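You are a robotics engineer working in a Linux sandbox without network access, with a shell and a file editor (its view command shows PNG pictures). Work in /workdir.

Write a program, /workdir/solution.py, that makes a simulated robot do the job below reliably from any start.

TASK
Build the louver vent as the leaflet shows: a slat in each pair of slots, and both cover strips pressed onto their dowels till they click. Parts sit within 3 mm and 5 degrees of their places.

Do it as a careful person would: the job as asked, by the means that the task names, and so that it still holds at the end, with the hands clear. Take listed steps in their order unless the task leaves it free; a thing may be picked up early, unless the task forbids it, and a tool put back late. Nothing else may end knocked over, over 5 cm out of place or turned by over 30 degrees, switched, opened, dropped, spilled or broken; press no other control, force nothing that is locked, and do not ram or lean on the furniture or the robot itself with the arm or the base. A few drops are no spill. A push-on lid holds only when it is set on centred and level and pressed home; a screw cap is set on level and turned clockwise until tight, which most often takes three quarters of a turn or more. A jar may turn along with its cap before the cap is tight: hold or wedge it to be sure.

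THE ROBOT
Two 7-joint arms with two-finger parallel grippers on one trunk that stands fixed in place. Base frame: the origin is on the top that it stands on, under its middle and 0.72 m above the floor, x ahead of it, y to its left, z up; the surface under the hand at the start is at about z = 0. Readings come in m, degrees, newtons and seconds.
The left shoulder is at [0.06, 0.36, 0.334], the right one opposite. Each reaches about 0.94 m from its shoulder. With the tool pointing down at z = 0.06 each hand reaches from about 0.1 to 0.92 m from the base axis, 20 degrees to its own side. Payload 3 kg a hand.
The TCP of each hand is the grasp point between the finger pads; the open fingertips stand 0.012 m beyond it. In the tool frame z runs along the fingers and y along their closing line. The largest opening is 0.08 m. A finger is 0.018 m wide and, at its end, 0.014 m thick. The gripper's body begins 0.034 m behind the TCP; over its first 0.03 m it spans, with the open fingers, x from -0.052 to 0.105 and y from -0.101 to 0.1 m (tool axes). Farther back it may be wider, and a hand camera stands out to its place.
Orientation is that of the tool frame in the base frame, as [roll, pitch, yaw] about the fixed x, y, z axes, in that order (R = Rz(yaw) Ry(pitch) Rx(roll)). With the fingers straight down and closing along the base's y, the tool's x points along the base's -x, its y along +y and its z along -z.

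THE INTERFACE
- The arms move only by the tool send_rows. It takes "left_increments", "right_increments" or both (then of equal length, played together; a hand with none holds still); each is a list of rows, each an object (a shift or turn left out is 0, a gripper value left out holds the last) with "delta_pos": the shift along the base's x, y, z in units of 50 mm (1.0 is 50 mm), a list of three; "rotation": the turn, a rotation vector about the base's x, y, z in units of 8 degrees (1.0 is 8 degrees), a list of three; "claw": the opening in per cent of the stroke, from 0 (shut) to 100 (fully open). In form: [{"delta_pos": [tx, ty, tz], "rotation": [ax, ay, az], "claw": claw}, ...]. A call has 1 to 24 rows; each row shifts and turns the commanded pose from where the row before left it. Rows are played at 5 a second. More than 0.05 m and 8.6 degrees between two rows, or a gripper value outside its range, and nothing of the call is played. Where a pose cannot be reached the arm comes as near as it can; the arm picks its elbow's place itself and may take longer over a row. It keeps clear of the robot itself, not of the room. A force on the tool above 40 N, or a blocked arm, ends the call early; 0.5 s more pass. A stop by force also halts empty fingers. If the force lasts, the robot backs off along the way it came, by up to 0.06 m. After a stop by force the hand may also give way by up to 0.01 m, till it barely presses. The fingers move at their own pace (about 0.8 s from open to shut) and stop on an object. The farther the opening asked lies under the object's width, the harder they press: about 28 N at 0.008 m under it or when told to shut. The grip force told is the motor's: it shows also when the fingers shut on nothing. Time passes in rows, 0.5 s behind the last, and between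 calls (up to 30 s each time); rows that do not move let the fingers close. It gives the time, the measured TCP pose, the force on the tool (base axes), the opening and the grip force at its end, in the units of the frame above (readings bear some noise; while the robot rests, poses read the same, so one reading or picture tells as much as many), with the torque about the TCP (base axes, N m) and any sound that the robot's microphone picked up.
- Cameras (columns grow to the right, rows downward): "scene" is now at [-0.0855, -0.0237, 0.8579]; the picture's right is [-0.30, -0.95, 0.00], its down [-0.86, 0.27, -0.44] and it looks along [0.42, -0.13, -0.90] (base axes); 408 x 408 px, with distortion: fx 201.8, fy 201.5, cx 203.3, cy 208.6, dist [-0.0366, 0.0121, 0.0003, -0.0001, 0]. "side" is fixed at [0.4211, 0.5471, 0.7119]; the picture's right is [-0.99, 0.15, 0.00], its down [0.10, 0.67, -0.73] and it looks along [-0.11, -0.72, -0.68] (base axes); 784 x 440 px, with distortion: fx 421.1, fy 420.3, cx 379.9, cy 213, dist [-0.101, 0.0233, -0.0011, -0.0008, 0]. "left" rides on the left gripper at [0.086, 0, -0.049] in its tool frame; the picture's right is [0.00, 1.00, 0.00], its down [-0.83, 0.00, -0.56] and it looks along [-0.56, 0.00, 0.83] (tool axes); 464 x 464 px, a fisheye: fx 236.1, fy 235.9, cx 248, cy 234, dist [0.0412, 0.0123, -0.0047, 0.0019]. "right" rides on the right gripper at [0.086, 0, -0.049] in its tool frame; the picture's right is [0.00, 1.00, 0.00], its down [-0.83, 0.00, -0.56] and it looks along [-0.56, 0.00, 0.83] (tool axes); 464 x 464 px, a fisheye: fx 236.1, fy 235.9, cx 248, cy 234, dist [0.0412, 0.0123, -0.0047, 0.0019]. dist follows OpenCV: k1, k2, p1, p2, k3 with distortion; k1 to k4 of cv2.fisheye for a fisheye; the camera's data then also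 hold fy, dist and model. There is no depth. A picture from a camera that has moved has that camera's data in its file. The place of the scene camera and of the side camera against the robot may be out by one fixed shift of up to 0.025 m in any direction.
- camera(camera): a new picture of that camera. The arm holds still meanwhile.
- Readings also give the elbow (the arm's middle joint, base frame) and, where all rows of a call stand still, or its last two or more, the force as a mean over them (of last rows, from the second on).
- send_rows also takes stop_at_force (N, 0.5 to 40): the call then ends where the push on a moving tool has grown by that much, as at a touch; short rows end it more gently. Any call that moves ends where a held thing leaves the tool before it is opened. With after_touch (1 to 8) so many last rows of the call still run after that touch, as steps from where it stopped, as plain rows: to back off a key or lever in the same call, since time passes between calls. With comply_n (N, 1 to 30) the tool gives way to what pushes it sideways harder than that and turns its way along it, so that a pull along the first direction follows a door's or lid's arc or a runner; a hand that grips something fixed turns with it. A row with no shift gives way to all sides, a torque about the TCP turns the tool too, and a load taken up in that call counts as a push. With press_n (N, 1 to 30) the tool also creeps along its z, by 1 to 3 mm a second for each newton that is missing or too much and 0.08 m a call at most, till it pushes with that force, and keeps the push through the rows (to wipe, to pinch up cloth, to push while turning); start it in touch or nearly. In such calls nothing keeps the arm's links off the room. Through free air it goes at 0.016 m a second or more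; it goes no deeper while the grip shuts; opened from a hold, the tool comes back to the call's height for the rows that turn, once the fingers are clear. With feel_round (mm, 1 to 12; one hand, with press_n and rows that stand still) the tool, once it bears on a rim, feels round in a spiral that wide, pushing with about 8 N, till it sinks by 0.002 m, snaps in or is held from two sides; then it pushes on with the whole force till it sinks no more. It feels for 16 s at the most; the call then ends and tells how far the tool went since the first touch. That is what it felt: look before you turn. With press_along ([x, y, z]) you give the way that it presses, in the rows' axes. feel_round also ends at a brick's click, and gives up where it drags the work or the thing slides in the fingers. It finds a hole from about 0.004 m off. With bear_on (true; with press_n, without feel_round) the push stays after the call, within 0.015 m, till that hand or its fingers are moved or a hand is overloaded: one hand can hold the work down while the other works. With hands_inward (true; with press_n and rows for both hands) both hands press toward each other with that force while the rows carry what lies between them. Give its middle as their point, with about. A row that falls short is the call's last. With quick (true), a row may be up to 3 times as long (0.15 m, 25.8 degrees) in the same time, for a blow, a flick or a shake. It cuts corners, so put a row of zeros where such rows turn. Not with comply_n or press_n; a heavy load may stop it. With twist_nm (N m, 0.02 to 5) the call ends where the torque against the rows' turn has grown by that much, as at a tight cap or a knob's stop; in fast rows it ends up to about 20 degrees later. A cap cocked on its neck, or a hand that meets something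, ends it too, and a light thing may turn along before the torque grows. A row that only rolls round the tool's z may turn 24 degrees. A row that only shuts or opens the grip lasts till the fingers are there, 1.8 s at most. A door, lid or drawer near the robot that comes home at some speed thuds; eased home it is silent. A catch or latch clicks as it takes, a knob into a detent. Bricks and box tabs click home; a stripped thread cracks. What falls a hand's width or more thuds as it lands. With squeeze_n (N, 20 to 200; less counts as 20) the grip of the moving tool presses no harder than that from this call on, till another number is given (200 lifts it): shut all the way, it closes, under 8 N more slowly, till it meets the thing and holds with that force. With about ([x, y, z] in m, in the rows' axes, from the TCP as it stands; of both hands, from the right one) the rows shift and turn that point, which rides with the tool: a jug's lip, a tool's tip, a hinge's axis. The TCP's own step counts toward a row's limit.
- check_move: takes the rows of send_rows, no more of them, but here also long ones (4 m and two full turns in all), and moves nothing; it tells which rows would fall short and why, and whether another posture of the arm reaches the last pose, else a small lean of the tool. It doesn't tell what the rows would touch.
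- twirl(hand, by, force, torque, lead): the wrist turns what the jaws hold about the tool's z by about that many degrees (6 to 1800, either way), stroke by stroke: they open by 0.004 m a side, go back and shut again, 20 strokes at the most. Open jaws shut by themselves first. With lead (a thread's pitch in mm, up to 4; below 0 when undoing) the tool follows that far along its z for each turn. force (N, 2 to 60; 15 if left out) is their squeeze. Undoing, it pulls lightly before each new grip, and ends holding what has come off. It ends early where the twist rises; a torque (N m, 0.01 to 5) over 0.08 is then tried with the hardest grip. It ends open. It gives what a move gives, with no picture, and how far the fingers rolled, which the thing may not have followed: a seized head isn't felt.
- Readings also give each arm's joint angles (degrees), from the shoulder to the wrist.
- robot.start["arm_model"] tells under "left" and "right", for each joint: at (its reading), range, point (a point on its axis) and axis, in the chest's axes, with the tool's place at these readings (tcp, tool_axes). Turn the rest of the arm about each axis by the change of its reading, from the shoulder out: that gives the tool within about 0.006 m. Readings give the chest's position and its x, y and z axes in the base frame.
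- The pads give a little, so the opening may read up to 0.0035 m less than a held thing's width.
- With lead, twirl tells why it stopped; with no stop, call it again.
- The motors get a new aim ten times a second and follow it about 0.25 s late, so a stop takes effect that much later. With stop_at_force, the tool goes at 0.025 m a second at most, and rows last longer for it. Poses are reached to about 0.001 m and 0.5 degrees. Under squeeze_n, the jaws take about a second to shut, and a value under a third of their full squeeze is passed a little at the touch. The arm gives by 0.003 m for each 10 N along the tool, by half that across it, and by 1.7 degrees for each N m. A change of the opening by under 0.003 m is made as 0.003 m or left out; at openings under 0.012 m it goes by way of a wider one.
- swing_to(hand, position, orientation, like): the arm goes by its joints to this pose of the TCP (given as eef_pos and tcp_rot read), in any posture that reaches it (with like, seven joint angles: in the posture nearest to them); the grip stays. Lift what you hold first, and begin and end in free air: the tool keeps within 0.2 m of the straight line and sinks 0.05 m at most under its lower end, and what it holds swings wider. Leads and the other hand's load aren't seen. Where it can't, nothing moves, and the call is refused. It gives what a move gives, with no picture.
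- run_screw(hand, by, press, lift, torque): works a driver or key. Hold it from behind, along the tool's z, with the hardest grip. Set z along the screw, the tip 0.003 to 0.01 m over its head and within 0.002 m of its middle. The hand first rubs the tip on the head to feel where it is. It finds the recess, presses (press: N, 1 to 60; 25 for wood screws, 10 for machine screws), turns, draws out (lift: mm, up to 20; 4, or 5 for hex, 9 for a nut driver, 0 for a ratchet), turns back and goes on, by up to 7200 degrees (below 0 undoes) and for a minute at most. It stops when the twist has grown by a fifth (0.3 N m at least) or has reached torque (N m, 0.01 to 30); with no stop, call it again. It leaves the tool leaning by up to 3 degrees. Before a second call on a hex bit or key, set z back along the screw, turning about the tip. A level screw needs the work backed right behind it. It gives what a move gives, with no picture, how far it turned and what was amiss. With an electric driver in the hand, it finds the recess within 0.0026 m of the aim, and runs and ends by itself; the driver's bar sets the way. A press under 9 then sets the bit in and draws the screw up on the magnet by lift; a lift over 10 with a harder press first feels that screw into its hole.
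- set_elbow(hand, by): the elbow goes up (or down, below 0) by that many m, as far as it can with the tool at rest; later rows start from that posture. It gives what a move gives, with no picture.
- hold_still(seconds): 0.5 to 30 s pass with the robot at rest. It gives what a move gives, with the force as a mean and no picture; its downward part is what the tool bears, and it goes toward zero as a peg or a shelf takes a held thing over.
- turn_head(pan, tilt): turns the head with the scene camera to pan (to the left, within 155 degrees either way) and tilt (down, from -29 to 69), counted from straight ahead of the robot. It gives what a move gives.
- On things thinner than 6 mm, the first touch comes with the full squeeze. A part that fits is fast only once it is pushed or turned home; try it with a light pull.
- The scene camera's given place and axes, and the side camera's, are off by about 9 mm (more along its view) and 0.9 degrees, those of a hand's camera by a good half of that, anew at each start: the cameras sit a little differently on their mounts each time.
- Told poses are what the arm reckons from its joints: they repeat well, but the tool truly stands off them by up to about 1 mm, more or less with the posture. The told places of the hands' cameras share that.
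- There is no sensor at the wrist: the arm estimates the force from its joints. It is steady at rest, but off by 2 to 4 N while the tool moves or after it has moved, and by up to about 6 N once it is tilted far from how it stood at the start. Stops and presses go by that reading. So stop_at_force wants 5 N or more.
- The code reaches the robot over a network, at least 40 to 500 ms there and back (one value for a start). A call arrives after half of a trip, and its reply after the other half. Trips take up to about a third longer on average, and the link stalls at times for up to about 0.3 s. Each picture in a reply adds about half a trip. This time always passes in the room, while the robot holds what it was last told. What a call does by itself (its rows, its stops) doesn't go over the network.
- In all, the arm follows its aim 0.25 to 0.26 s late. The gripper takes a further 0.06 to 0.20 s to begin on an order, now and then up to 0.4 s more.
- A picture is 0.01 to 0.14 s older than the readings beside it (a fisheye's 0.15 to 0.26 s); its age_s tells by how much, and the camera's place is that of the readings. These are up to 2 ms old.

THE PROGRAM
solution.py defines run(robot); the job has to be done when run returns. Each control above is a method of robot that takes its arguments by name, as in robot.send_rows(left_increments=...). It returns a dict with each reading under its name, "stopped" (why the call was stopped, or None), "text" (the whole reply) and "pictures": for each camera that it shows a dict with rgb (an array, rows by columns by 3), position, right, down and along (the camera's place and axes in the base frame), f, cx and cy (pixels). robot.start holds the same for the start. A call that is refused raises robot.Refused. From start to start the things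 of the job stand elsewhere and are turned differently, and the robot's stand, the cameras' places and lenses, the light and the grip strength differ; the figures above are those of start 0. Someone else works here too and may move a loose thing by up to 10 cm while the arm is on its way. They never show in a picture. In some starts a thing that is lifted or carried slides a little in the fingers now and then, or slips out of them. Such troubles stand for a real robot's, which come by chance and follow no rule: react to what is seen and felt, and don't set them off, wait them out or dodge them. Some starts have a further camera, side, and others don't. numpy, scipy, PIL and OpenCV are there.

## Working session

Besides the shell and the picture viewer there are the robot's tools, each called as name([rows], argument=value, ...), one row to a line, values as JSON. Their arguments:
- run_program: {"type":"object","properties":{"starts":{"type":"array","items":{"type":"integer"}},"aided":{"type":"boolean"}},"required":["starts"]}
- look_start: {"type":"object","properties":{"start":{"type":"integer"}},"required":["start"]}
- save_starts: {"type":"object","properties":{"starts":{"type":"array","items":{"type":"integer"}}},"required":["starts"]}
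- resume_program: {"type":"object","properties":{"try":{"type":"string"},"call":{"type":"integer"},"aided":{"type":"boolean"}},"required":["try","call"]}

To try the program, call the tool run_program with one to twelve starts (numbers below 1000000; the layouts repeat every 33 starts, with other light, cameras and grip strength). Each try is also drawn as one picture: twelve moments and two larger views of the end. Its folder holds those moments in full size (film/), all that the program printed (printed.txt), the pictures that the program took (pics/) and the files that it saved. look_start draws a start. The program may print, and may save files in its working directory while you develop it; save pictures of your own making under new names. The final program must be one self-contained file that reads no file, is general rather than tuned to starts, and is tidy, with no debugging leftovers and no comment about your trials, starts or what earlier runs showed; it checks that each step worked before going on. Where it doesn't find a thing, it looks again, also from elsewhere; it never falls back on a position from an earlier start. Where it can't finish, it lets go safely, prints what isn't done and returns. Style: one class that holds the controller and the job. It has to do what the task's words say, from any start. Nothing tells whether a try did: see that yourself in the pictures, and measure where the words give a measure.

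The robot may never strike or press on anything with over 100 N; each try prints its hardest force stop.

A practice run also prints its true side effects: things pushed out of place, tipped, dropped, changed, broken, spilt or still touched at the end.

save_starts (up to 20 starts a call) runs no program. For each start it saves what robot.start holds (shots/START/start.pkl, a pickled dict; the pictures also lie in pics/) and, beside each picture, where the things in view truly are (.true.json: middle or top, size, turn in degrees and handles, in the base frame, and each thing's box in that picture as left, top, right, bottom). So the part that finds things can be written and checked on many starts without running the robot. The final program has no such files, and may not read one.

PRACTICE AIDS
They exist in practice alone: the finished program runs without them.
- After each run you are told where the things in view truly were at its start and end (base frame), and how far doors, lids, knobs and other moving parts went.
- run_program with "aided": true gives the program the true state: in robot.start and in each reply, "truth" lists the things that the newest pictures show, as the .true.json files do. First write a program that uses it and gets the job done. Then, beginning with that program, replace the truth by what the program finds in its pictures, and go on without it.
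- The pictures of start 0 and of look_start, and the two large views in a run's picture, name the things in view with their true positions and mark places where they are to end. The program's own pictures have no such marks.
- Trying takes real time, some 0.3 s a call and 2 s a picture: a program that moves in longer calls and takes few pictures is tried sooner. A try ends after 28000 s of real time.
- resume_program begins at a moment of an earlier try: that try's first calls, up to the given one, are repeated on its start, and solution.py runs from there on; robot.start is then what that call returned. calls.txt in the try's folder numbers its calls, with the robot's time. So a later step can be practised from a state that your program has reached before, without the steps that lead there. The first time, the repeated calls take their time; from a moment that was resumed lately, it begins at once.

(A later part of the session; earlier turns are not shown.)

```bash
cd /workdir && sed -n 243,282p src/40_vision.py && sed -n 1,330p src/50_job.py
```

```text
                misses, good = self.trace(view, channel[0] * view.brown + channel[1] * view.light, at, normals, spans)
                found.append(np.column_stack([slopes, misses, spans, good, np.abs(inward[:, 0]) > 0.5]))
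            if not found:
                break
            table = np.concatenate(found)
            slopes, (misses, spans, good, across), step = table[:, :12], table[:, 12:].T, np.zeros(12)
            for _ in range(8):
                weights = 0.1 * good / ((spans / 8) ** 2 + (misses - slopes @ step) ** 2)
                step = np.linalg.solve(slopes.T * weights @ slopes + np.eye(12), slopes.T * weights @ misses - change)
            hits = good * (np.abs(misses - slopes @ step) < 0.9)
            change, met = change + step, min(hits @ group / max(group.sum(), 6) for group in (across, 1 - across))
        return SimpleNamespace(pose=pose @ nudge((change * scale)[:6]), met=met, mount=nudge((change * scale)[6:]))

    def likeness(self, views, poses, size, reach):
        """How well each of many like poses of a lying part agrees with the views: steps all round it, plain wood within."""
        face = np.array(list(itertools.product(np.linspace(-0.47, 0.47, 9) * size[0], np.array([-0.38, 0, 0.38]) * size[1], [0])))
        points, scores = face @ poses[:, :3, :3].transpose(0, 2, 1) + poses[:, None, :3, 3], []
        for view in views:
            edges, pixels = self.outline(view, poses[0], size, (4, 12)), self.project(view, points)
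            in_sight = self.sample(view.clear, self.project(view, carry(poses[0], edges[:, 0]))[None]).reshape(-1, 4).all(axis=1)
            if in_sight.sum() < 5:
                continue
            steps = np.minimum(self.contrast(view, poses, edges, reach), 0.6).reshape(len(poses), -1, 4).mean(axis=2)[:, in_sight]
            tones = self.sample(view.tone, pixels[:, self.sample(view.clear, pixels[:1])[0] > 0])
            uneven = np.linalg.norm((tones - np.median(tones, axis=1, keepdims=True)) * (1, 1, 0.5), axis=2)
            red, brown = tones[..., 0] / 0.5, tones[..., 1] / 0.7
            off_colour = np.maximum(red - 0.3, 0) + np.maximum(0.5 - brown if size == FLAT else brown - 0.35, 0)
            scores.append(steps.mean(axis=1) + 0.5 * steps.min(axis=1) - (uneven + off_colour).mean(axis=1))
        sunk = np.minimum(points[..., 2].min(axis=1) - size[2] / 2, 0)
        return sum(scores) / max(len(scores), 2) + 50 * sunk

    def climb(self, views, size, pose):
        """The likest pose of a lying part near a rough one, as (likeness, pose), by ever finer random trials."""
        poses = pose[None]
        for spread in np.geomspace(1, 0.04, 12):
            steps = self.chance.normal(size=(250, 6)) * spread * (0.006, 0.004, 0.01, 0.3, 0.015 / size[0], 0.005 / size[0])
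            trials = np.concatenate([poses, poses[self.chance.integers(len(poses), size=len(steps))] @ nudge(steps)])
            scores = self.likeness(views, trials, size, 1.2 + 4 * spread)
            poses = trials[np.argsort(-scores)[:12]]
        return float(scores.max()), poses[0]

    # ---------------------------------------------------------------- knowing the bench

    def survey(self):
        """Pictures of the whole bench from both raised hands."""
        for hand in HANDS * 2:
            self.park(hand)
        return [self.look(hand) for hand in HANDS]

    def second_look(self, hand):
        """A picture of the bench from over its middle."""
        self.travel(hand, shift(0.36, self.arm[hand].shoulder[1] / 4, 0.42) @ DOWN @ turn("y", 20))
        return self.look(hand)

    def find_frame(self, views):
        for hand in (None, *HANDS):
            if hand:
                views = [self.second_look(hand)]
            for _, place in self.search(views, (0.35, 0, 0.025), 0.5, 0.005, range(0, 180, 4), self.frame_score, 0.45, (0.3, 0.2)):
                return at_height(place, 0)
        raise GiveUp("the frame was not found")

    def know_frame(self, views=None):
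        """Finds the frame and measures it with each hand, unless its place is known."""
        if not self.frames:
            self.frame = self.find_frame(views or self.survey())
            for hand in HANDS * 3:
                if hand not in self.frames:
                    self.calibrate(hand)
        if not self.frames:
            raise GiveUp("the frame could not be measured")

    def calibrate(self, hand):
        """Measures the frame, and how the camera sits on the hand, from several sides."""
        ahead = shift(*self.frame[:3, 3]) @ turn("z", heading(self.away()))
        side, views = np.sign(self.arm[hand].shoulder[1]), []
        for x, y, z, yaw, roll in ((0, 0, 0.24, 0, 0), (0, 0.05, 0.14, -40, 0), (0, -0.05, 0.14, 40, 0), (0, 0.07, 0.125, 0, -25)):
            pose = ahead @ shift(x, side * y, z) @ turn("z", side * yaw + self.chance.uniform(-5, 5)) @ turn("x", side * roll) @ DOWN @ turn("y", 10)
            if self.strain(hand, pose) < math.inf and self.travel(hand, pose):
                views.append(self.look(hand))
        angles, mount = heading(self.frame[:, 0]) + np.arange(-6, 7), self.mount[hand]
        found = views and self.search(views[:1], carry(self.frame, (0, 0, 0.025)), 0.05, 0.002, angles, self.frame_score, 0.3, (0.3, 0.2))
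        if found:
            fit = max((self.align(views, mount, at_height(found[0][1], 0) @ turn("z", flip)) for flip in (0, 180)), key=lambda f: f.met)
            self.mount[hand] = fit.mount if fit.met > 0.72 else mount
            if fit.met > 0.72:
                self.frame = self.frames[hand] = fit.pose

    def align(self, views, mount, place):
        """Fits the frame from a rough place, and the camera's mount along with it."""
        hand, edges = views[0].hand, self.frame_edges()
        self.mount[hand] = mount
        sight = carry(place, (0, 0, FRAME_TOP)) - self.camera(views[0])[:3, 3]
        starts = [shift(*(0.004 * self.away() - depth * sight / sight[2])) @ place for depth in np.arange(-0.02, 0.031, 0.005)]
        fit = max((self.fit(views[:1], edges, PALE, start, (0.004, 0.004, 0.004, 0.7, 0.7, 1)) for start in starts), key=lambda f: f.met)
        self.mount[hand] = inv(views[0].tool) @ raised(self.camera(views[0]), -fit.pose[2, 3])
        for doubt in (0.003, 0.001):
            level = shift(*fit.pose[:2, 3]) @ turn("z", heading(fit.pose[:, 0]))
            fit = self.fit(views, edges, PALE, level, (doubt, doubt, 0.0001, 0.02, 0.02, 100 * doubt), (doubt, 170 * doubt))
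            fit.mount = self.mount[hand] = self.mount[hand] @ fit.mount
        return fit

    def outline_bench(self, views):
        size, cell, centre = 201, 0.01, np.array([0.35, 0.0, 0.0])
        red = (self.overhead(views, centre, size, cell)[..., 0] > 0.6).astype(np.uint8)
        patches = cv2.findContours(cv2.morphologyEx(red, cv2.MORPH_OPEN, np.ones((3, 3))), cv2.RETR_EXTERNAL, cv2.CHAIN_APPROX_NONE)[0]
        points = np.concatenate([patch for patch in patches if cv2.contourArea(patch) > 100])
        self.bench = ((cv2.convexHull(points) - (size - 1) / 2) * cell + centre[:2]).astype(np.float32)

    def on_bench(self, pose):
        """Whether a place is on the bench, and neither on the frame nor on the leaflet behind it."""
        x, y = (pose[:3, 3] - self.frame[:3, 3]) @ np.column_stack([self.frame[:3, 0], self.away()])
        taken = abs(x) < 0.2 and abs(y) < 0.13 or abs(x) < 0.35 and y > 0.14
        return not taken and cv2.pointPolygonTest(self.bench, tuple(pose[:2, 3]), True) > 0.02

    def list_slats(self, views):
        stands = self.search(views, (0.35, 0, 0.035), 0.7, 0.008, range(0, 180, 15), self.stand_score, 0.15, (0.14, 0.14))
        self.slats = []
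        for stand in [stand for _, stand in stands if self.on_bench(stand)][:2]:
            centre = at_height(stand, SLAT_TOP)[:3, 3]
            for _, place in self.search(views, centre, 0.15, 0.0015, range(0, 180, 3), self.slat_score, 0.42, (0.13, 0.025)):
                if self.on_bench(place) and all(apart(place, known)[0] > 0.025 for known in self.slats):
                    self.slats.append(place @ DOWN)
        self.grooves = self.grooves or list(self.slats)

    def list_strips(self, views):
        found = self.search(views, (0.3, 0, STRIP[2]), 0.7, 0.004, range(0, 180, 2), self.strip_score, 0.7, (0.3, 0.024))
        self.strips = [place @ DOWN for _, place in found if self.on_bench(place)][:2 - len(self.covers)]

    def search_again(self, parts, lister):
        """Lists parts anew if none is known, from the raised hands and then from over the middle."""
        for hand in (None, *HANDS):
            if not parts():
                lister([self.second_look(hand)] if hand else self.survey())
        return bool(parts())

    def solids(self):
        """All that is known to stand on the bench, as boxes (pose, size)."""
        top, ahead = raised(self.frame, FRAME_TOP) @ DOWN, shift(*self.frame[:3, 3]) @ turn("z", heading(self.away()))
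        (x_out, y_out), (x_in, y_in) = FRAME_OUT, FRAME_IN
        boxes = [(ahead @ shift(0.14) @ turn("y", 20), (0, 0.7, 0.28))]
        for s in (-1, 1):
            boxes += [(top @ shift(0, s * (y_in + y_out) / 2), (2 * x_out, y_out - y_in, FRAME_TOP)),
                      (top @ shift(s * (x_in + x_out) / 2), (x_out - x_in, 2 * y_in, FRAME_TOP)),
                      (top @ shift(0, s * (y_out + 0.012), 0.016), (2 * x_out + 0.048, 0.024, 0.02)),
                      (top @ shift(s * (x_out + 0.012), 0, 0.016), (0.024, 2 * y_out, 0.02))]
            boxes += [(top @ shift(x, s * DOWEL_Y, FRAME_TOP - DOWEL_TOP), (0.006, 0.006, 0.011)) for x in (-DOWEL_X, DOWEL_X)]
        boxes += [(at_height(groove, z), (0.1, width, z)) for groove in self.grooves for width, z in ((0.04, 0.012), (0.018, 0.024))]
        return boxes + [(slat, SLAT) for slat in self.slats + self.slats_in()] + [(strip, STRIP) for strip in self.strips + self.covers]

    def obstacles(self, centre, spared=None):
        """Points of the bench and of what stands on it near a centre, but for one part."""
        boxes = [(shift(*centre[:2]), (0.3, 0.3, 0)), *self.solids()]
        points = np.concatenate([block(pose, size) for pose, size in boxes if pose is not spared])
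        return points[np.linalg.norm(points - centre, axis=1) < 0.26]

    @staticmethod
    def clearance(tool, size, points):
        """The least gap between the points and the hand, as that comes in along its z and shuts on a part."""
        x, y, z = carry(inv(tool), points).T
        boxes = [(-0.034, 0.034, -1, 0.101, -0.034), (-0.052, 0.105, -1, 0.03, -0.034)]
        boxes += [(-0.009, 0.009, 0.58 * size[1], OPENING[size] / 2 + thickness, reach)
                  for thickness, reach in ((0.0145, FINGERTIP - 0.005), (0.022, -0.006), (0.029, -0.016))]
        return min(np.max([left - x, x - right, inner - np.abs(y), np.abs(y) - outer, z - reach], axis=0).min()
                   for left, right, inner, outer, reach in boxes)

    # ---------------------------------------------------------------- taking a part

    def choose(self, parts, size, places):
        """The easiest way to bring one of the parts to its place: which hand, and where on the part it grips."""
        options, best = [], SimpleNamespace(cost=math.inf)
        for part in parts:
            points = None if parts is self.slats else self.obstacles(part[:3, 3], part)
            for (rank, grip), flip in itertools.product(GRIPS[size], (0, 180)):
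                grasp = part @ turn("z", flip) @ inv(grip)
                gap = math.inf if points is None else self.clearance(grasp, size, points)
                for hand in self.frames if gap > -0.001 else ():
                    misses = [apart(pose, grasp) for tried, pose in self.barred if tried == hand]
                    effort = rank + 400 * max(0.003 - gap, 0) + 0.2 * (hand in self.parked)
                    effort += 2 * sum(distance < 0.006 and rotation < 5 for distance, rotation in misses)
                    options += [SimpleNamespace(cost=effort + extra + np.dot(apart(grasp @ grip, place), (2, 1 / 150)),
                                                hand=hand, part=part, size=size, grip=grip, grasp=grasp, place=place, groove=None)
                                for extra, place in places(grip, part)]
        for option in sorted(options, key=lambda item: item.cost):
            for pose in (option.grasp, option.place @ inv(option.grip)):
                if option.cost < best.cost:
                    option.cost += self.strain(option.hand, pose, at_height(pose, max(pose[2, 3], SWING)))
            if option.cost < best.cost:
                best = option
        return best if best.cost < math.inf else None

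    def holds(self, hand, size):
        return abs(self.opening(hand) - size[1] + 0.001) < 0.003

    def fetch(self, plan, locate=None):
        """Goes over the planned part, measures it if a way to do so is given, and takes it; tells whether it is held."""
        hand, part = plan.hand, plan.grasp @ plan.grip
        self.barred.append((hand, plan.grasp))
        self.grip(hand, OPENING[plan.size])
        if not self.travel(hand, shift(*-HOVER[plan.size] * part[:3, 2]) @ plan.grasp):
            return False
        if locate and (part := locate(self.look(hand), part)) is None:
            return False
        plan.grasp = part @ inv(plan.grip)
        if not self.take(plan):
            return False
        self.barred, self.tried = [], []
        return True

    def take(self, plan):
        """Comes down on a part, shuts the fingers and lifts it; lets go again if it is not held."""
        hand, size, grasp, back = plan.hand, plan.size, plan.grasp, -plan.part[:3, 2]
        hover, near = shift(*HOVER[size] * back) @ grasp, shift(*0.021 * back) @ grasp
        if self.move(hand, hover) and self.move(hand, near, step=0.005, stop_at_force=10):
            self.settle(hand, near, 0.001)
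            self.move(hand, shift(*-0.021 * back) @ self.aim[hand], step=0.005, stop_at_force=10)
        if apart(self.tool(hand), grasp)[0] < 0.0055:
            self.grip(hand, 0)
            out = shift(*0.035 * (self.frame[:3, 0] + self.frame[:3, 2])) if self.dips(size, plan.part) else shift(z=0.02)
            if self.holds(hand, size) and self.move(hand, out @ self.aim[hand], step=0.005, stop_at_force=10):
                return True
            self.grip(hand, OPENING[size])
        self.move(hand, shift(*0.03 * back) @ self.aim[hand], step=0.015)
        return False

    def dips(self, size, pose):
        """Whether a part reaches down into a slot, so that it can only be drawn out along that."""
        x, y, z = np.abs(carry(inv(self.frame), block(pose, size))).T
        return ((x < FRAME_IN[0]) & (np.abs(y - FRAME_IN[1] - 0.006) < 0.004) & (z < FRAME_TOP - 0.003)).any()

    def measure_held(self, view, size, grip):
        """How a part sits in the fingers; it may have slid, and swung down if it is held off its middle."""
        def measure(pose):
            for doubt in ((0.002, 0.0005, 0.003, 0.3, 0.7 + 50 * abs(grip[0, 3]), 0.4), (0.001, 0.0003, 0.002, 0.2, 0.7, 0.2)):
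                edges, channel = (self.strip_edges(), LIGHT) if size == STRIP else (self.near_outline(view, pose, size), BROWN)
                fit = self.fit([view], edges, channel, pose, doubt)
                pose = fit.pose
            return fit

        fit = measure(view.tool @ grip)
        if fit.met < 0.7:
            pitches = (0, -5, 5) if size == SLAT else np.array([0, 6, 12, 20]) * -np.sign(grip[0, 3])
            slides = itertools.product(pitches, (0, -0.007, 0.007), (0, 0.005, -0.005))
            fit = max((measure(view.tool @ turn("y", pitch) @ grip @ shift(x, 0, z)) for pitch, x, z in slides), key=lambda f: f.met)
        return fit

    def measure_frame(self, view):
        """The frame's pose in a close view; if it is not there, what was known of its place is dropped."""
        known = self.frames[view.hand]
        for cover in self.covers:
            self.hide_part(view, cover, STRIP)
        fit = self.fit([view], self.frame_edges(), PALE, known, (0.0015, 0.0015, 0.001, 0.25, 0.25, 0.3))
        if fit.met < 0.15:
            self.frames = {}
            return None
        return fit.pose if fit.met > 0.4 else known

    def hide_part(self, view, pose, size):
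        cuts = np.linspace(-size[0] / 2, size[0] / 2, 13)
        for ends in zip(cuts, cuts[1:]):
            self.hide(view, carry(pose, list(itertools.product(ends, (-size[1] / 2, size[1] / 2), (0, size[2])))))

    def present(self, plan, stage):
        """Shows the held part at stage(grip) until a picture confirms how it sits in the fingers; gives that picture."""
        for _ in range(4):
            view = self.holds(plan.hand, plan.size) and self.look(plan.hand)
            if not self.holds(plan.hand, plan.size):
                break
            fit, before = self.measure_held(view, plan.size, plan.grip), plan.grip
            if fit.met > 0.35:
                plan.grip = inv(view.tool) @ fit.pose
                distance, rotation = apart(plan.grip, before)
                if distance < 0.006 and rotation < 3:
                    self.hide_part(view, fit.pose, plan.size)
                    return view
            self.move(plan.hand, stage(plan.grip) @ shift(0, *self.chance.uniform(-0.003, 0, 2)) @ inv(plan.grip), step=0.01)
        return None

    def shelves(self, size, grip):
        """Where a held part can be put down on the frame: a strip along its middle, a slat on the near rail."""
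        place = shift(*-0.0875 * (size != STRIP) * self.away()) @ raised(self.frame, FRAME_TOP + size[2])
        roll = math.degrees(math.atan2(-grip[1, 2], grip[1, 1]))
        return [place @ turn("z", flip) @ DOWN @ turn("x", roll) for flip in (0, 180)]

    def lay_down(self, plan):
        """Puts a part that is still held down to be taken anew, and notes where to look for it."""
        hand, tool = plan.hand, inv(plan.grip)
        if self.opening(hand) > 0.003:
            places = self.shelves(plan.size, plan.grip) if plan.groove is None else [plan.groove]
            rest = min(places, key=lambda place: self.strain(hand, place @ tool) + apart(place @ tool, self.aim[hand])[1] / 150)
            if self.bring(plan, raised(rest, 0.035)):
                self.settle(hand, self.aim[hand])
        if self.opening(hand) > 0.003:
            self.move(hand, at_height(self.aim[hand], FINGERTIP), step=0.004, stop_at_force=7)
            self.grip(hand, OPENING[plan.size])
        self.lost = self.tool(hand) @ plan.grip

    # ---------------------------------------------------------------- a part that has got away

    def look_round(self, centre):
        """Pictures of a place from above and from three sides."""
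        ahead, views = shift(*centre[:2]) @ turn("z", heading(self.away())), []
        beyond = max((centre - self.frame[:3, 3]) @ self.away(), 0)
        poses = [ahead @ shift(0.06 - beyond + x, y, z) @ DOWN @ turn("y", 20)
                 for x, y, z in ((0, 0, 0.22), (0, 0.11, 0.16), (-0.09, 0, 0.16), (0, -0.11, 0.16))]
        hand = min(self.frames, key=lambda h: sum(min(self.strain(h, pose), 3) for pose in poses) + (h in self.parked))
        self.withdraw(hand)
        self.grip(hand, 0.08)
        for pose in poses:
            if self.strain(hand, pose) < math.inf and self.travel(hand, pose):
                views.append(self.look(hand))
        return views

    @staticmethod
    def as_flat(slat):
        """The pose of a slat by one of its faces instead of by its upper edge."""
        return slat @ shift(0, SLAT[1] / 2, SLAT[2] / 2) @ turn("x", 90)

    @staticmethod
    def as_upright(flat):
        """The pose of a leaning or standing slat by its upper edge instead of by one of its faces."""
        return flat @ shift(z=FLAT[2] / 2) @ turn("x", math.copysign(90, flat[2, 1])) @ shift(z=-SLAT[2] / 2)

    @staticmethod
    def coincide(size, a, b, reach):
        """Whether two poses of a lying part are parallel and within a reach along its length, width and height."""
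        offset = inv(a @ shift(z=size[2] / 2)) @ b @ shift(z=size[2] / 2)
        return (np.abs(offset[:3, 3]) < reach).all() and abs(offset[0, 0]) > 0.99

    def berths(self):
        """The empty slots and grooves that a slat may fall into."""
        grooves = [groove for groove in self.grooves if all(apart(groove, slat)[0] > 0.02 for slat in self.slats)]
        return [self.home(self.frame, slot) for slot in self.empty] + grooves

    def berth_of(self, flat):
        """The index of the berth that a slat at this pose stands in, or None."""
        for index, berth in enumerate(map(self.as_flat, self.berths())):
            reach = (0.006, 0.009, 0.004) if index < len(self.empty) else (0.02, 0.009, 0.009)
            if self.coincide(FLAT, berth, flat, reach) and abs(berth[:3, 2] @ flat[:3, 2]) > 0.95:
                return index
        return None

    def accounted_for(self, size, pose):
        """Whether a part at this pose is one that waits where it is known to or is in its place already."""
        if size == STRIP:
            return any(self.coincide(STRIP, strip, pose, (0.06, 0.012, 0.008)) for strip in self.covers + self.strips)
        return any(self.coincide(FLAT, self.as_flat(slat), pose, (0.04, 0.013, 0.011)) for slat in self.slats + self.slats_in())

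    def buried(self, size, pose):
        """Whether a part at this pose would pass through other things."""
        core = block(pose @ shift(z=size[2] / 2), (size[0], size[1] - size[2], 0))
        inside = [(np.abs(carry(inv(box @ shift(z=extent[2] / 2)), core)) < np.divide(extent, 2) - 0.001).all(axis=1)
                  for box, extent in self.solids()]
        return np.any(inside, axis=0).mean() > 0.095

    @staticmethod
    def levelled(size, pose):
        """A pose that is nearly flat on the bench or on the frame, made exactly so."""
        x, y, z = carry(pose, (0, 0, size[2] / 2))
        for floor in (0, FRAME_TOP):
            if abs(z - floor - size[2] / 2) < 0.003 and pose[2, 2] < -0.97 and abs(pose[2, 0]) < 0.05:
                return shift(x, y, floor + size[2]) @ turn("z", heading(pose[:, 0])) @ turn("x", 180)
        return pose

    def attempts(self, size, pose):
        return sum(self.coincide(size, tried, pose, (0.01, 0.01, 0.01)) for tried in self.tried)

    def merit(self, size, likeness, pose):
        """How far a pose is believed to be that of the missing part."""
        if size == FLAT and self.berth_of(pose) is not None:
```

```bash
cd /workdir && sed -n 330,714p src/50_job.py
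```

```text
        if size == FLAT and self.berth_of(pose) is not None:
            return likeness * 1.25
        if self.accounted_for(size, pose) or self.buried(size, pose):
            return 0
        return likeness - 0.05 * self.attempts(size, pose)

    def find_stray(self, size, expected):
        """The pose of a slat or strip that lies astray near an expected one, or None."""
        centre, seeds = expected[:3, 3], [expected]
        views, score = self.look_round(centre), functools.partial(self.lying_score, size)
        if len(views) > 1:
            for view, z in itertools.product(views[::2], (0.008, 0.028, 0.048)):
                found = self.search([view], (*centre[:2], z), 0.17, 0.002, range(0, 180, 3), score, 0.1, (0.85 * size[0], 0.008))
                seeds += [place @ DOWN for _, place in found[:5]]
            for z in (SLAT[2], SLAT_TOP, FRAME_TOP + SLAT[2]) if size == FLAT else ():
                found = self.search(views[:1], (*centre[:2], z), 0.12, 0.0015, range(0, 180, 3), self.slat_score, 0.42, (0.13, 0.012))
                standing = [self.as_flat(place @ DOWN) for _, place in found]
                seeds += [pose for pose in standing if not self.accounted_for(FLAT, pose)][:2]
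            seeds += [self.as_flat(berth) for berth in self.berths() if size == FLAT and apart(berth, expected)[0] < 0.22]
            fits = [self.climb(views, size, seed) for seed in seeds]
            merit, pose = max(((self.merit(size, *fit), fit[1]) for fit in fits), key=lambda item: item[0])
            if merit > 0.25:
                return self.levelled(size, pose)
        self.searched.append(centre)
        return None

    def suspect_place(self, size):
        """The likeliest place on the whole bench for a missing part, among those not searched yet."""
        score = functools.partial(self.lying_score, size)
        for _, place in self.search(self.survey(), (0.35, 0, 0.02), 0.7, 0.005, range(0, 180, 5), score, 0.05, (0.1, 0.1)):
            centre = place[:3, 3]
            in_front = (centre - self.frame[:3, 3]) @ self.away() < 0.16 and cv2.pointPolygonTest(self.bench, tuple(centre[:2]), False) > 0
            if in_front and all(np.linalg.norm((centre - other)[:2]) > 0.06 for other in self.searched):
                return place @ DOWN
        raise GiveUp("a part is missing")

    def drag(self, size, pose):
        """Draws a part that the fingers cannot get round into the open, under the shut fingertips; gives its new pose."""
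        spot = shift(*pose[:3, 3]) @ turn("z", heading(pose[:, 0])) @ DOWN
        points = self.obstacles(pose[:3, 3])
        points = points[points[:, 2] > 0.003]

        def crowding(way):
            local = [np.abs(carry(inv(shift(*share * way) @ spot), points)[:, :2]) for share in (0.3, 0.6, 1)]
            return sum((near < (size[0] / 2 + 0.003, size[1] / 2 + 0.02)).all(axis=1).sum() for near in local)

        way = min((carry(turn("z", angle), 0.045 * spot[:3, 1]) for angle in range(0, 360, 30)), key=crowding)
        plan = self.choose([spot], SPOT, lambda *_: [(0, shift(*way) @ spot @ turn("z", flip)) for flip in (0, 180)])
        if plan is None:
            return pose
        self.grip(plan.hand, 0)
        if self.travel(plan.hand, raised(plan.grasp, 0.02)):
            self.move(plan.hand, raised(plan.grasp, -0.01), step=0.003, stop_at_force=6)
            self.bear(plan.hand, self.rows(spot, [shift(*way) @ spot], 0.004, 1), 6)
            self.lift_off(plan.hand)
        return shift(*way) @ pose

    def fetch_stray(self, size, stray, plan):
        """Picks a stray part up by a plan, or drags it if there is none or that has failed twice; tells whether it is held."""
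        feasible = plan and self.attempts(size, stray) % 3 < 2
        self.tried.append(stray)
        if feasible and self.fetch(plan):
            return True
        self.lost = stray if feasible else self.drag(size, stray)
        return False

    def by_faces(self, flat):
        """A plan to take a steep slat by its faces, which may right it somewhat, or None."""
        slat = self.as_upright(flat)
        tilt = math.degrees(math.atan2(slat[2, 1], -slat[2, 2]))
        for most in () if abs(tilt) > 52 else (5,) if self.dips(FLAT, flat) else (0, 15, 28, 45):
            righted = slat @ shift(z=0.008) @ turn("x", np.clip(tilt, -most, most)) @ shift(z=-0.008)
            if plan := self.choose([righted], SLAT, self.slat_places):
                return plan
        return None

    @staticmethod
    def can_offer(grip):
        """Whether a flat slat is held squarely and near the camera's end, which leaves room for the other hand."""
        return grip[0, 3] < -0.04 and grip[1, 1] > 0.99 and grip[0, 0] > 0.99

    def flat_places(self, grip, _):
        """A flat slat can be laid on the frame for a better grip, which is spared if the other hand can take it."""
        return [(2.5 * (not self.can_offer(grip)), shelf) for shelf in self.shelves(FLAT, grip)]

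    def hand_over(self, plan):
        """Passes a slat that is held by its edges to the other hand, which takes it by its faces; gives the new plan."""
        giver, taker, side = plan.hand, self.other(plan.hand), np.sign(self.arm[plan.hand].shoulder[1])
        x, y, _ = self.frame[:3, 3] - 0.03 * self.away()
        meeting = shift(x, np.clip(y, -0.07, 0.07), 0.17) @ turn("z", -15 * side) @ turn("x", -45 * side) @ DOWN
        if not self.can_offer(plan.grip) or not self.bring(plan, meeting) or not self.present(plan, lambda _: meeting):
            return None
        slat, grip = self.as_upright(self.tool(giver) @ plan.grip), GRIPS[SLAT][3][1]
        down, grasp = slat[:3, 2], slat @ inv(grip)
        self.grip(taker, OPENING[SLAT])
        if self.swing(taker, shift(*-0.11 * down) @ grasp):
            if self.move(taker, shift(*-0.03 * down) @ grasp) and self.move(taker, grasp, step=0.005, stop_at_force=8):
                self.grip(taker, 0)
            if self.holds(taker, SLAT):
                self.grip(giver, 0.056)
                self.move(giver, self.aim[giver] @ shift(z=-0.03), self.aim[giver] @ shift(z=-0.11))
                _, place = min(self.slat_places(grip), key=lambda item: item[0] + self.strain(taker, item[1] @ inv(grip)))
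                self.travel(taker, at_height(place @ inv(grip), 0.15))
                return SimpleNamespace(hand=taker, size=SLAT, grip=grip, place=place, groove=None)
            self.grip(taker, OPENING[SLAT])
            self.move(taker, shift(*-0.11 * down) @ grasp)
        self.travel(giver, at_height(plan.place @ inv(plan.grip), 0.15))
        return None

    def recover_slat(self):
        """Picks up the slat that got away, or brings it nearer to that; gives the plan for it, or None."""
        flat, self.lost = self.find_stray(FLAT, self.lost), None
        berth = None if flat is None else self.berth_of(flat)
        if berth is not None and berth < len(self.empty):
            self.empty.pop(berth)
        elif flat is None or berth is not None:
            self.slats = []
        else:
            plan = self.by_faces(flat) or self.choose([flat], FLAT, self.flat_places)
            hemmed_in = plan is None and any(apart(flat, slat)[0] < 0.09 for slat in self.slats)
            if hemmed_in and all(apart(flat, other)[0] > 0.02 for other in self.put_off):
                self.put_off.append(flat)
            elif self.fetch_stray(FLAT, flat, plan):
                if passed := plan if plan.size == SLAT else self.hand_over(plan):
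                    return passed
                self.lay_down(plan)
        return None

    # ---------------------------------------------------------------- the slats

    @staticmethod
    def home(frame, slot):
        return frame @ shift(HOME_X - slot * SLOT_PITCH, 0, HOME_Z) @ turn("y", 45) @ turn("z", 90) @ DOWN @ shift(z=-SLAT[2] / 2)

    def slats_in(self):
        return [self.home(self.frame, slot) for slot in range(SLOTS) if slot not in self.empty]

    def mouth(self, frame, tilt, side):
        """A slat that leans by tilt, with its lower edge just inside the mouths of the next pair of slots."""
        edge = frame @ shift(FIRST_MOUTH - self.empty[0] * SLOT_PITCH - 0.0039, 0, FRAME_TOP - 0.0047)
        return edge @ turn("y", tilt) @ turn("z", 90 * side) @ DOWN @ shift(z=-SLAT[2])

    def lean(self, grip, side, taken=None):
        """The most that a slat can lean at its slots before the hand's body nears the frame or a standing slat."""
        tops = [carry(slat, np.linspace((-0.08, 0, 0), (0.08, 0, 0), 9)) for slat in self.slats if slat is not taken]
        for tilt in range(32, 14, -1):
            tool = self.mouth(self.frame, tilt, side) @ inv(grip)
            x, y, z = carry(inv(tool), np.reshape(tops, (-1, 3))).T
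            struck = ((np.abs(x - 0.025) < 0.085) & (np.abs(y) < 0.106) & (z < -0.028)).any()
            if carry(tool, BODY_POINTS)[:, 2].min() > FRAME_TOP + 0.003 and not struck:
                break
        return tilt

    def slat_places(self, grip, slat=None):
        tilts = {side: self.lean(grip, side, slat) for side in (-1, 1)}
        return [(max(30 - tilt, 0) / 8, self.mouth(self.frame, tilt, side)) for side, tilt in tilts.items()]

    def locate_slat(self, view, expected):
        """The standing slat at an expected place, measured, or None."""
        angles = heading(expected[:, 0]) + np.arange(-9, 10, 1.5)
        for _, place in self.search([view], expected[:3, 3], 0.02, 0.001, angles, self.slat_score, 0.6, (0.13, 0.025)):
            poses, doubt = [place @ turn("x", 180) @ shift(x) for x in (0, -0.007, 0.007)], (0.002, 0.001, 0.0002, 0.05, 0.05, 1)
            fit = max((self.fit([view], self.outline(view, pose, SLAT), WOOD, pose, doubt) for pose in poses), key=lambda f: f.met)
            if fit.met > 0.35:
                return shift(*fit.pose[:2, 3], SLAT_TOP) @ turn("z", heading(fit.pose[:, 0])) @ turn("x", 180)
        return None

    def fetch_slat(self):
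        """Takes a slat from a stand; gives the plan for it, or None. Failing, it lists them anew or looks round, by turns."""
        plan = self.search_again(lambda: self.slats, self.list_slats) and self.choose(self.slats, SLAT, self.slat_places)
        if not plan:
            self.lost = self.put_off.pop() if self.put_off else self.suspect_place(FLAT)
            return None
        self.slats = [slat for slat in self.slats if slat is not plan.part]
        if self.fetch(plan, self.locate_slat):
            plan.groove = plan.grasp @ plan.grip
            error = shift(*between(plan.part, plan.groove)[0])
            for poses in (self.slats, self.grooves):
                poses[:] = [error @ pose if apart(pose, plan.part)[0] < 0.18 else pose for pose in poses]
            return plan
        self.tried.append(self.as_flat(plan.part))
        if len(self.tried) % 2:
            self.slats = []
        else:
            self.lost = self.tried[-1]
        return None

    def slat_stage(self, hand, side, grip):
        """Where a slat is looked at: above its slots, with its near end in front of the plain top of the rail."""
        eye = carry(inv(grip), self.mount[hand][:3, 3])
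        behind = max(eye[0] + (SLAT[0] / 2 - eye[0]) * (SLAT[2] + 0.02 - eye[2]) / (z - eye[2]) for z in (0, SLAT[2]))
        mouth = self.mouth(self.frame, self.lean(grip, side), side)
        return shift(*-0.012 * self.frame[:3, 0]) @ mouth @ shift(np.clip(behind, 0.075, 0.096) - behind, 0, -0.027)

    def insert_slat(self, plan):
        """Sets the held slat's edge into the mouths and lets it slide home; tells whether it was let go there."""
        hand, side = plan.hand, np.sign(plan.place[:3, 0] @ -self.frame[:3, 1])
        stage = functools.partial(self.slat_stage, hand, side)
        goal = stage(plan.grip)
        origin, end = (carry(inv(self.frame), pose[:3, 3])[0] for pose in (self.aim[hand], goal))
        entry = shift(*(math.copysign(0.21, origin) - end) * self.frame[:3, 0]) @ goal
        path = [entry, goal] if abs(origin) > 0.21 and self.strain(hand, entry @ inv(plan.grip)) < math.inf else [goal]
        planned, view = plan.grip, self.bring(plan, *path) and self.present(plan, stage)
        if not view or abs(self.end_shift(planned, plan.grip)[2]) > 0.005 or (frame := self.measure_frame(view)) is None:
            return False
        mouth = self.mouth(frame, self.lean(plan.grip, side), side)
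        self.settle(hand, mouth @ shift(z=-0.012) @ inv(plan.grip))
        inward, above = mouth[:3, 2], self.aim[hand]
        entered = self.holds(hand, SLAT) and self.move(hand, shift(*0.014 * inward) @ above, step=0.004) and self.entered(plan)
        if entered:
            self.grip(hand, 0.012)
            self.send(hand, [{}])
        self.move(hand, shift(*-0.01 * inward) @ above, step=0.01)
        return entered

    @staticmethod
    def end_shift(before, after):
        """How far a held slat's near end has moved from one grip to another, along the slat's axes."""
        end = np.array([SLAT[0] / 2, 0, 0])
        return carry(inv(before) @ after, end) - end

    def entered(self, plan):
        """Whether both ends went in: a slat with one end on a rail stops the hand or turns in the fingers."""
        view = self.look(plan.hand)
        fit = self.measure_held(view, SLAT, plan.grip)
        turned = fit.met > 0.35 and np.linalg.norm(self.end_shift(plan.grip, inv(view.tool) @ fit.pose)) > 0.0026
        return not turned and apart(self.tool(plan.hand), self.aim[plan.hand])[0] < 0.0033

    def slat_height(self, view, slot):
        """How far up its slots a slat stands, or None if they hold none."""
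        if (frame := self.measure_frame(view)) is None:
            return None
        home, lifts = self.home(frame, slot), np.arange(-0.001, 0.009, 0.00025)
        face = self.project(view, carry(home, np.linspace((-0.055, 0.003, 0.016), (0.055, 0.003, 0.016), 20)))[None]
        if np.mean(self.sample(view.red, face) > 0.5) > 0.2:
            return None
        poses = np.array([home @ shift(z=-lift) for lift in lifts])
        edges = np.array(self.edge((-0.06, -0.003, CHAMFER), (0.06, -0.003, CHAMFER), 30, (0, 1, 0)))
        halves = self.contrast(view, poses, edges, 1.2).reshape(len(lifts), 2, -1).mean(axis=2)
        return lifts[halves.argmax(axis=0)].max() if halves.max(axis=0).min() > 0.25 else None

    def slat_is_home(self, hand):
        """Looks down on the newest slat, and pushes it along its slots if it has stopped short."""
        slot, tilted = self.empty[0], self.aim[hand]
        over = shift(*-0.04 * self.frame[:3, 0]) @ at_height(tilted, SWING)
        for _ in range(3):
            self.move(hand, raised(self.aim[hand], 0.02), over)
            height = self.slat_height(self.look(hand), slot)
            if height is None or height < 0.0015:
                break
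            top = self.home(self.frames[hand], slot)
            push = rigid([tilted[:3, 0] * (1, 1, 0), tilted[:3, 1] * (1, 1, 0), (0, 0, -1)], (*top[:2, 3], FRAME_TOP + FINGERTIP))
            self.grip(hand, 0)
            if self.strain(hand, push) < math.inf and self.move(hand, raised(push, 0.04), shift(*-0.014 * top[:3, 2]) @ push):
                self.move(hand, push, step=0.003, stop_at_force=10)
        if height is None:
            self.lost = self.as_flat(self.home(self.frame, slot))
        return height is not None

    def build_slats(self):
        for _ in range(SLOTS + 30):
            self.know_frame()
            plan = self.fetch_slat() if self.lost is None else self.recover_slat()
            if plan and not self.insert_slat(plan):
                self.lay_down(plan)
            elif plan and self.slat_is_home(plan.hand):
                self.empty.pop(0)
            if not self.empty:
                return
        raise GiveUp("a slat would not go in")

    # ---------------------------------------------------------------- the cover strips

    @staticmethod
    def seat(frame, rail, flip):
        return frame @ shift(0, rail * DOWEL_Y, FRAME_TOP + STRIP[2]) @ turn("z", flip) @ DOWN

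    def locate_strip(self, view, expected):
        """The strip on the bench at an expected place, measured; if it is not there, the list of strips is dropped."""
        angles = heading(expected[:, 0]) + np.arange(-6, 7)
        for _, place in self.search([view], expected[:3, 3], 0.025, 0.002, angles, self.strip_score, 0.3, (0.3, 0.024)):
            fit = self.fit([view], self.strip_edges(), LIGHT, place @ turn("x", 180), (0.004, 0.002, 0.0005, 0.1, 0.1, 1))
            if fit.met > 0.45:
                return shift(*fit.pose[:2, 3], STRIP[2]) @ turn("z", heading(fit.pose[:, 0])) @ turn("x", 180)
        self.strips = []
        return None

    def strip_places(self, rail, *_):
        return [(0, self.seat(self.frame, rail, flip)) for flip in (0, 180)]

    def fetch_strip(self, rail):
        """Takes a strip from the bench; gives the plan for it, or None."""
        if not self.search_again(lambda: self.strips, self.list_strips):
            self.lost = self.suspect_place(STRIP)
        elif (plan := self.choose(self.strips, STRIP, functools.partial(self.strip_places, rail))) is None:
            self.lost = self.drag(STRIP, self.strips.pop(0))
        elif self.fetch(plan, self.locate_strip):
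            self.strips = [strip for strip in self.strips if strip is not plan.part]
            return plan
        return None

    def recover_strip(self, rail):
        """Picks up the strip that got away, or brings it nearer to that; gives the plan for it, or None."""
        strip, self.lost = self.find_stray(STRIP, self.lost), None
        if strip is None:
            self.strips = []
            return None
        plan = self.choose([strip], STRIP, functools.partial(self.strip_places, rail))
        return plan if self.fetch_stray(STRIP, strip, plan) else None

    def set_strip(self, plan, rail):
        """Lowers the held strip over both dowels, feeling for them if need be, and lets it go; gives its seat, or None."""
        hand, flip = plan.hand, 180 * (plan.place[:3, 0] @ self.frame[:3, 0] > 0)
        stage, self.heard = shift(*-0.052 * rail * self.frame[:3, 1]) @ raised(plan.place, 0.022), ""
        for _ in range(3):
            view = self.bring(plan, stage) and self.present(plan, lambda _: stage)
            if not view or (frame := self.measure_frame(view)) is None:
                break
            seat = self.seat(frame, rail, flip)
            tool = seat @ inv(plan.grip)
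            self.move(hand, raised(tool, 0.022), step=0.015)
            self.settle(hand, raised(tool, 0.015), 0.0003)
            if self.holds(hand, STRIP):
                self.move(hand, raised(self.aim[hand], -0.0155), step=0.003, stop_at_force=10)
            for _ in range(2):
                if self.holds(hand, STRIP) and self.tool(hand)[2, 3] > tool[2, 3] + 0.003:
                    self.bear(hand, [{}] * 5, 8, feel_round=3)
            if not self.holds(hand, STRIP):
                break
            if self.tool(hand)[2, 3] < tool[2, 3] + 0.003:
                self.grip(hand, OPENING[STRIP])
                self.lift_off(hand)
                return seat
            self.lift_off(hand)
        return None

    def press_strip(self, hand, seat):
        """Presses a strip down with shut fingertips until it clicks."""
        self.grip(hand, 0)
        for along in (0, 0.1, -0.1, 0):
            touch = seat @ shift(along, 0, -FINGERTIP)
            self.move(hand, raised(touch, 0.015), raised(touch, 0.005), step=0.02)
            self.move(hand, raised(touch, -0.008), step=0.002, stop_at_force=8)
            for force in (16, 24, 30):
                self.bear(hand, [{}] * 9, force, comply_n=4)
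            self.lift_off(hand)
            if "snap" in self.heard or "click" in self.heard:
                return True
        self.lost = seat
        return False

    def build_strips(self):
        far = round(self.away() @ self.frame[:3, 1])
        for rail in (far, -far):
            for _ in range(12):
                self.know_frame()
                plan = self.fetch_strip(rail) if self.lost is None else self.recover_strip(rail)
                seat = plan and self.set_strip(plan, rail)
                if plan and seat is None:
                    self.lay_down(plan)
                elif plan and self.press_strip(plan.hand, seat):
                    self.covers.append(seat)
                    break
            else:
                raise GiveUp("a cover strip would not go on")

    # ---------------------------------------------------------------- the job

    def run(self):
        try:
            views = self.survey()
            self.know_frame(views)
            self.outline_bench(views)
            self.list_slats(views)
            self.list_strips(views)
            self.build_slats()
            self.build_strips()
        except GiveUp as reason:
            print(f"Not finished, {reason}: {len(self.empty)} slats and {2 - len(self.covers)} cover strips are not in place.")
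        for hand in HANDS:
            self.park(hand)


def run(robot):
    LouverJob(robot).run()
```

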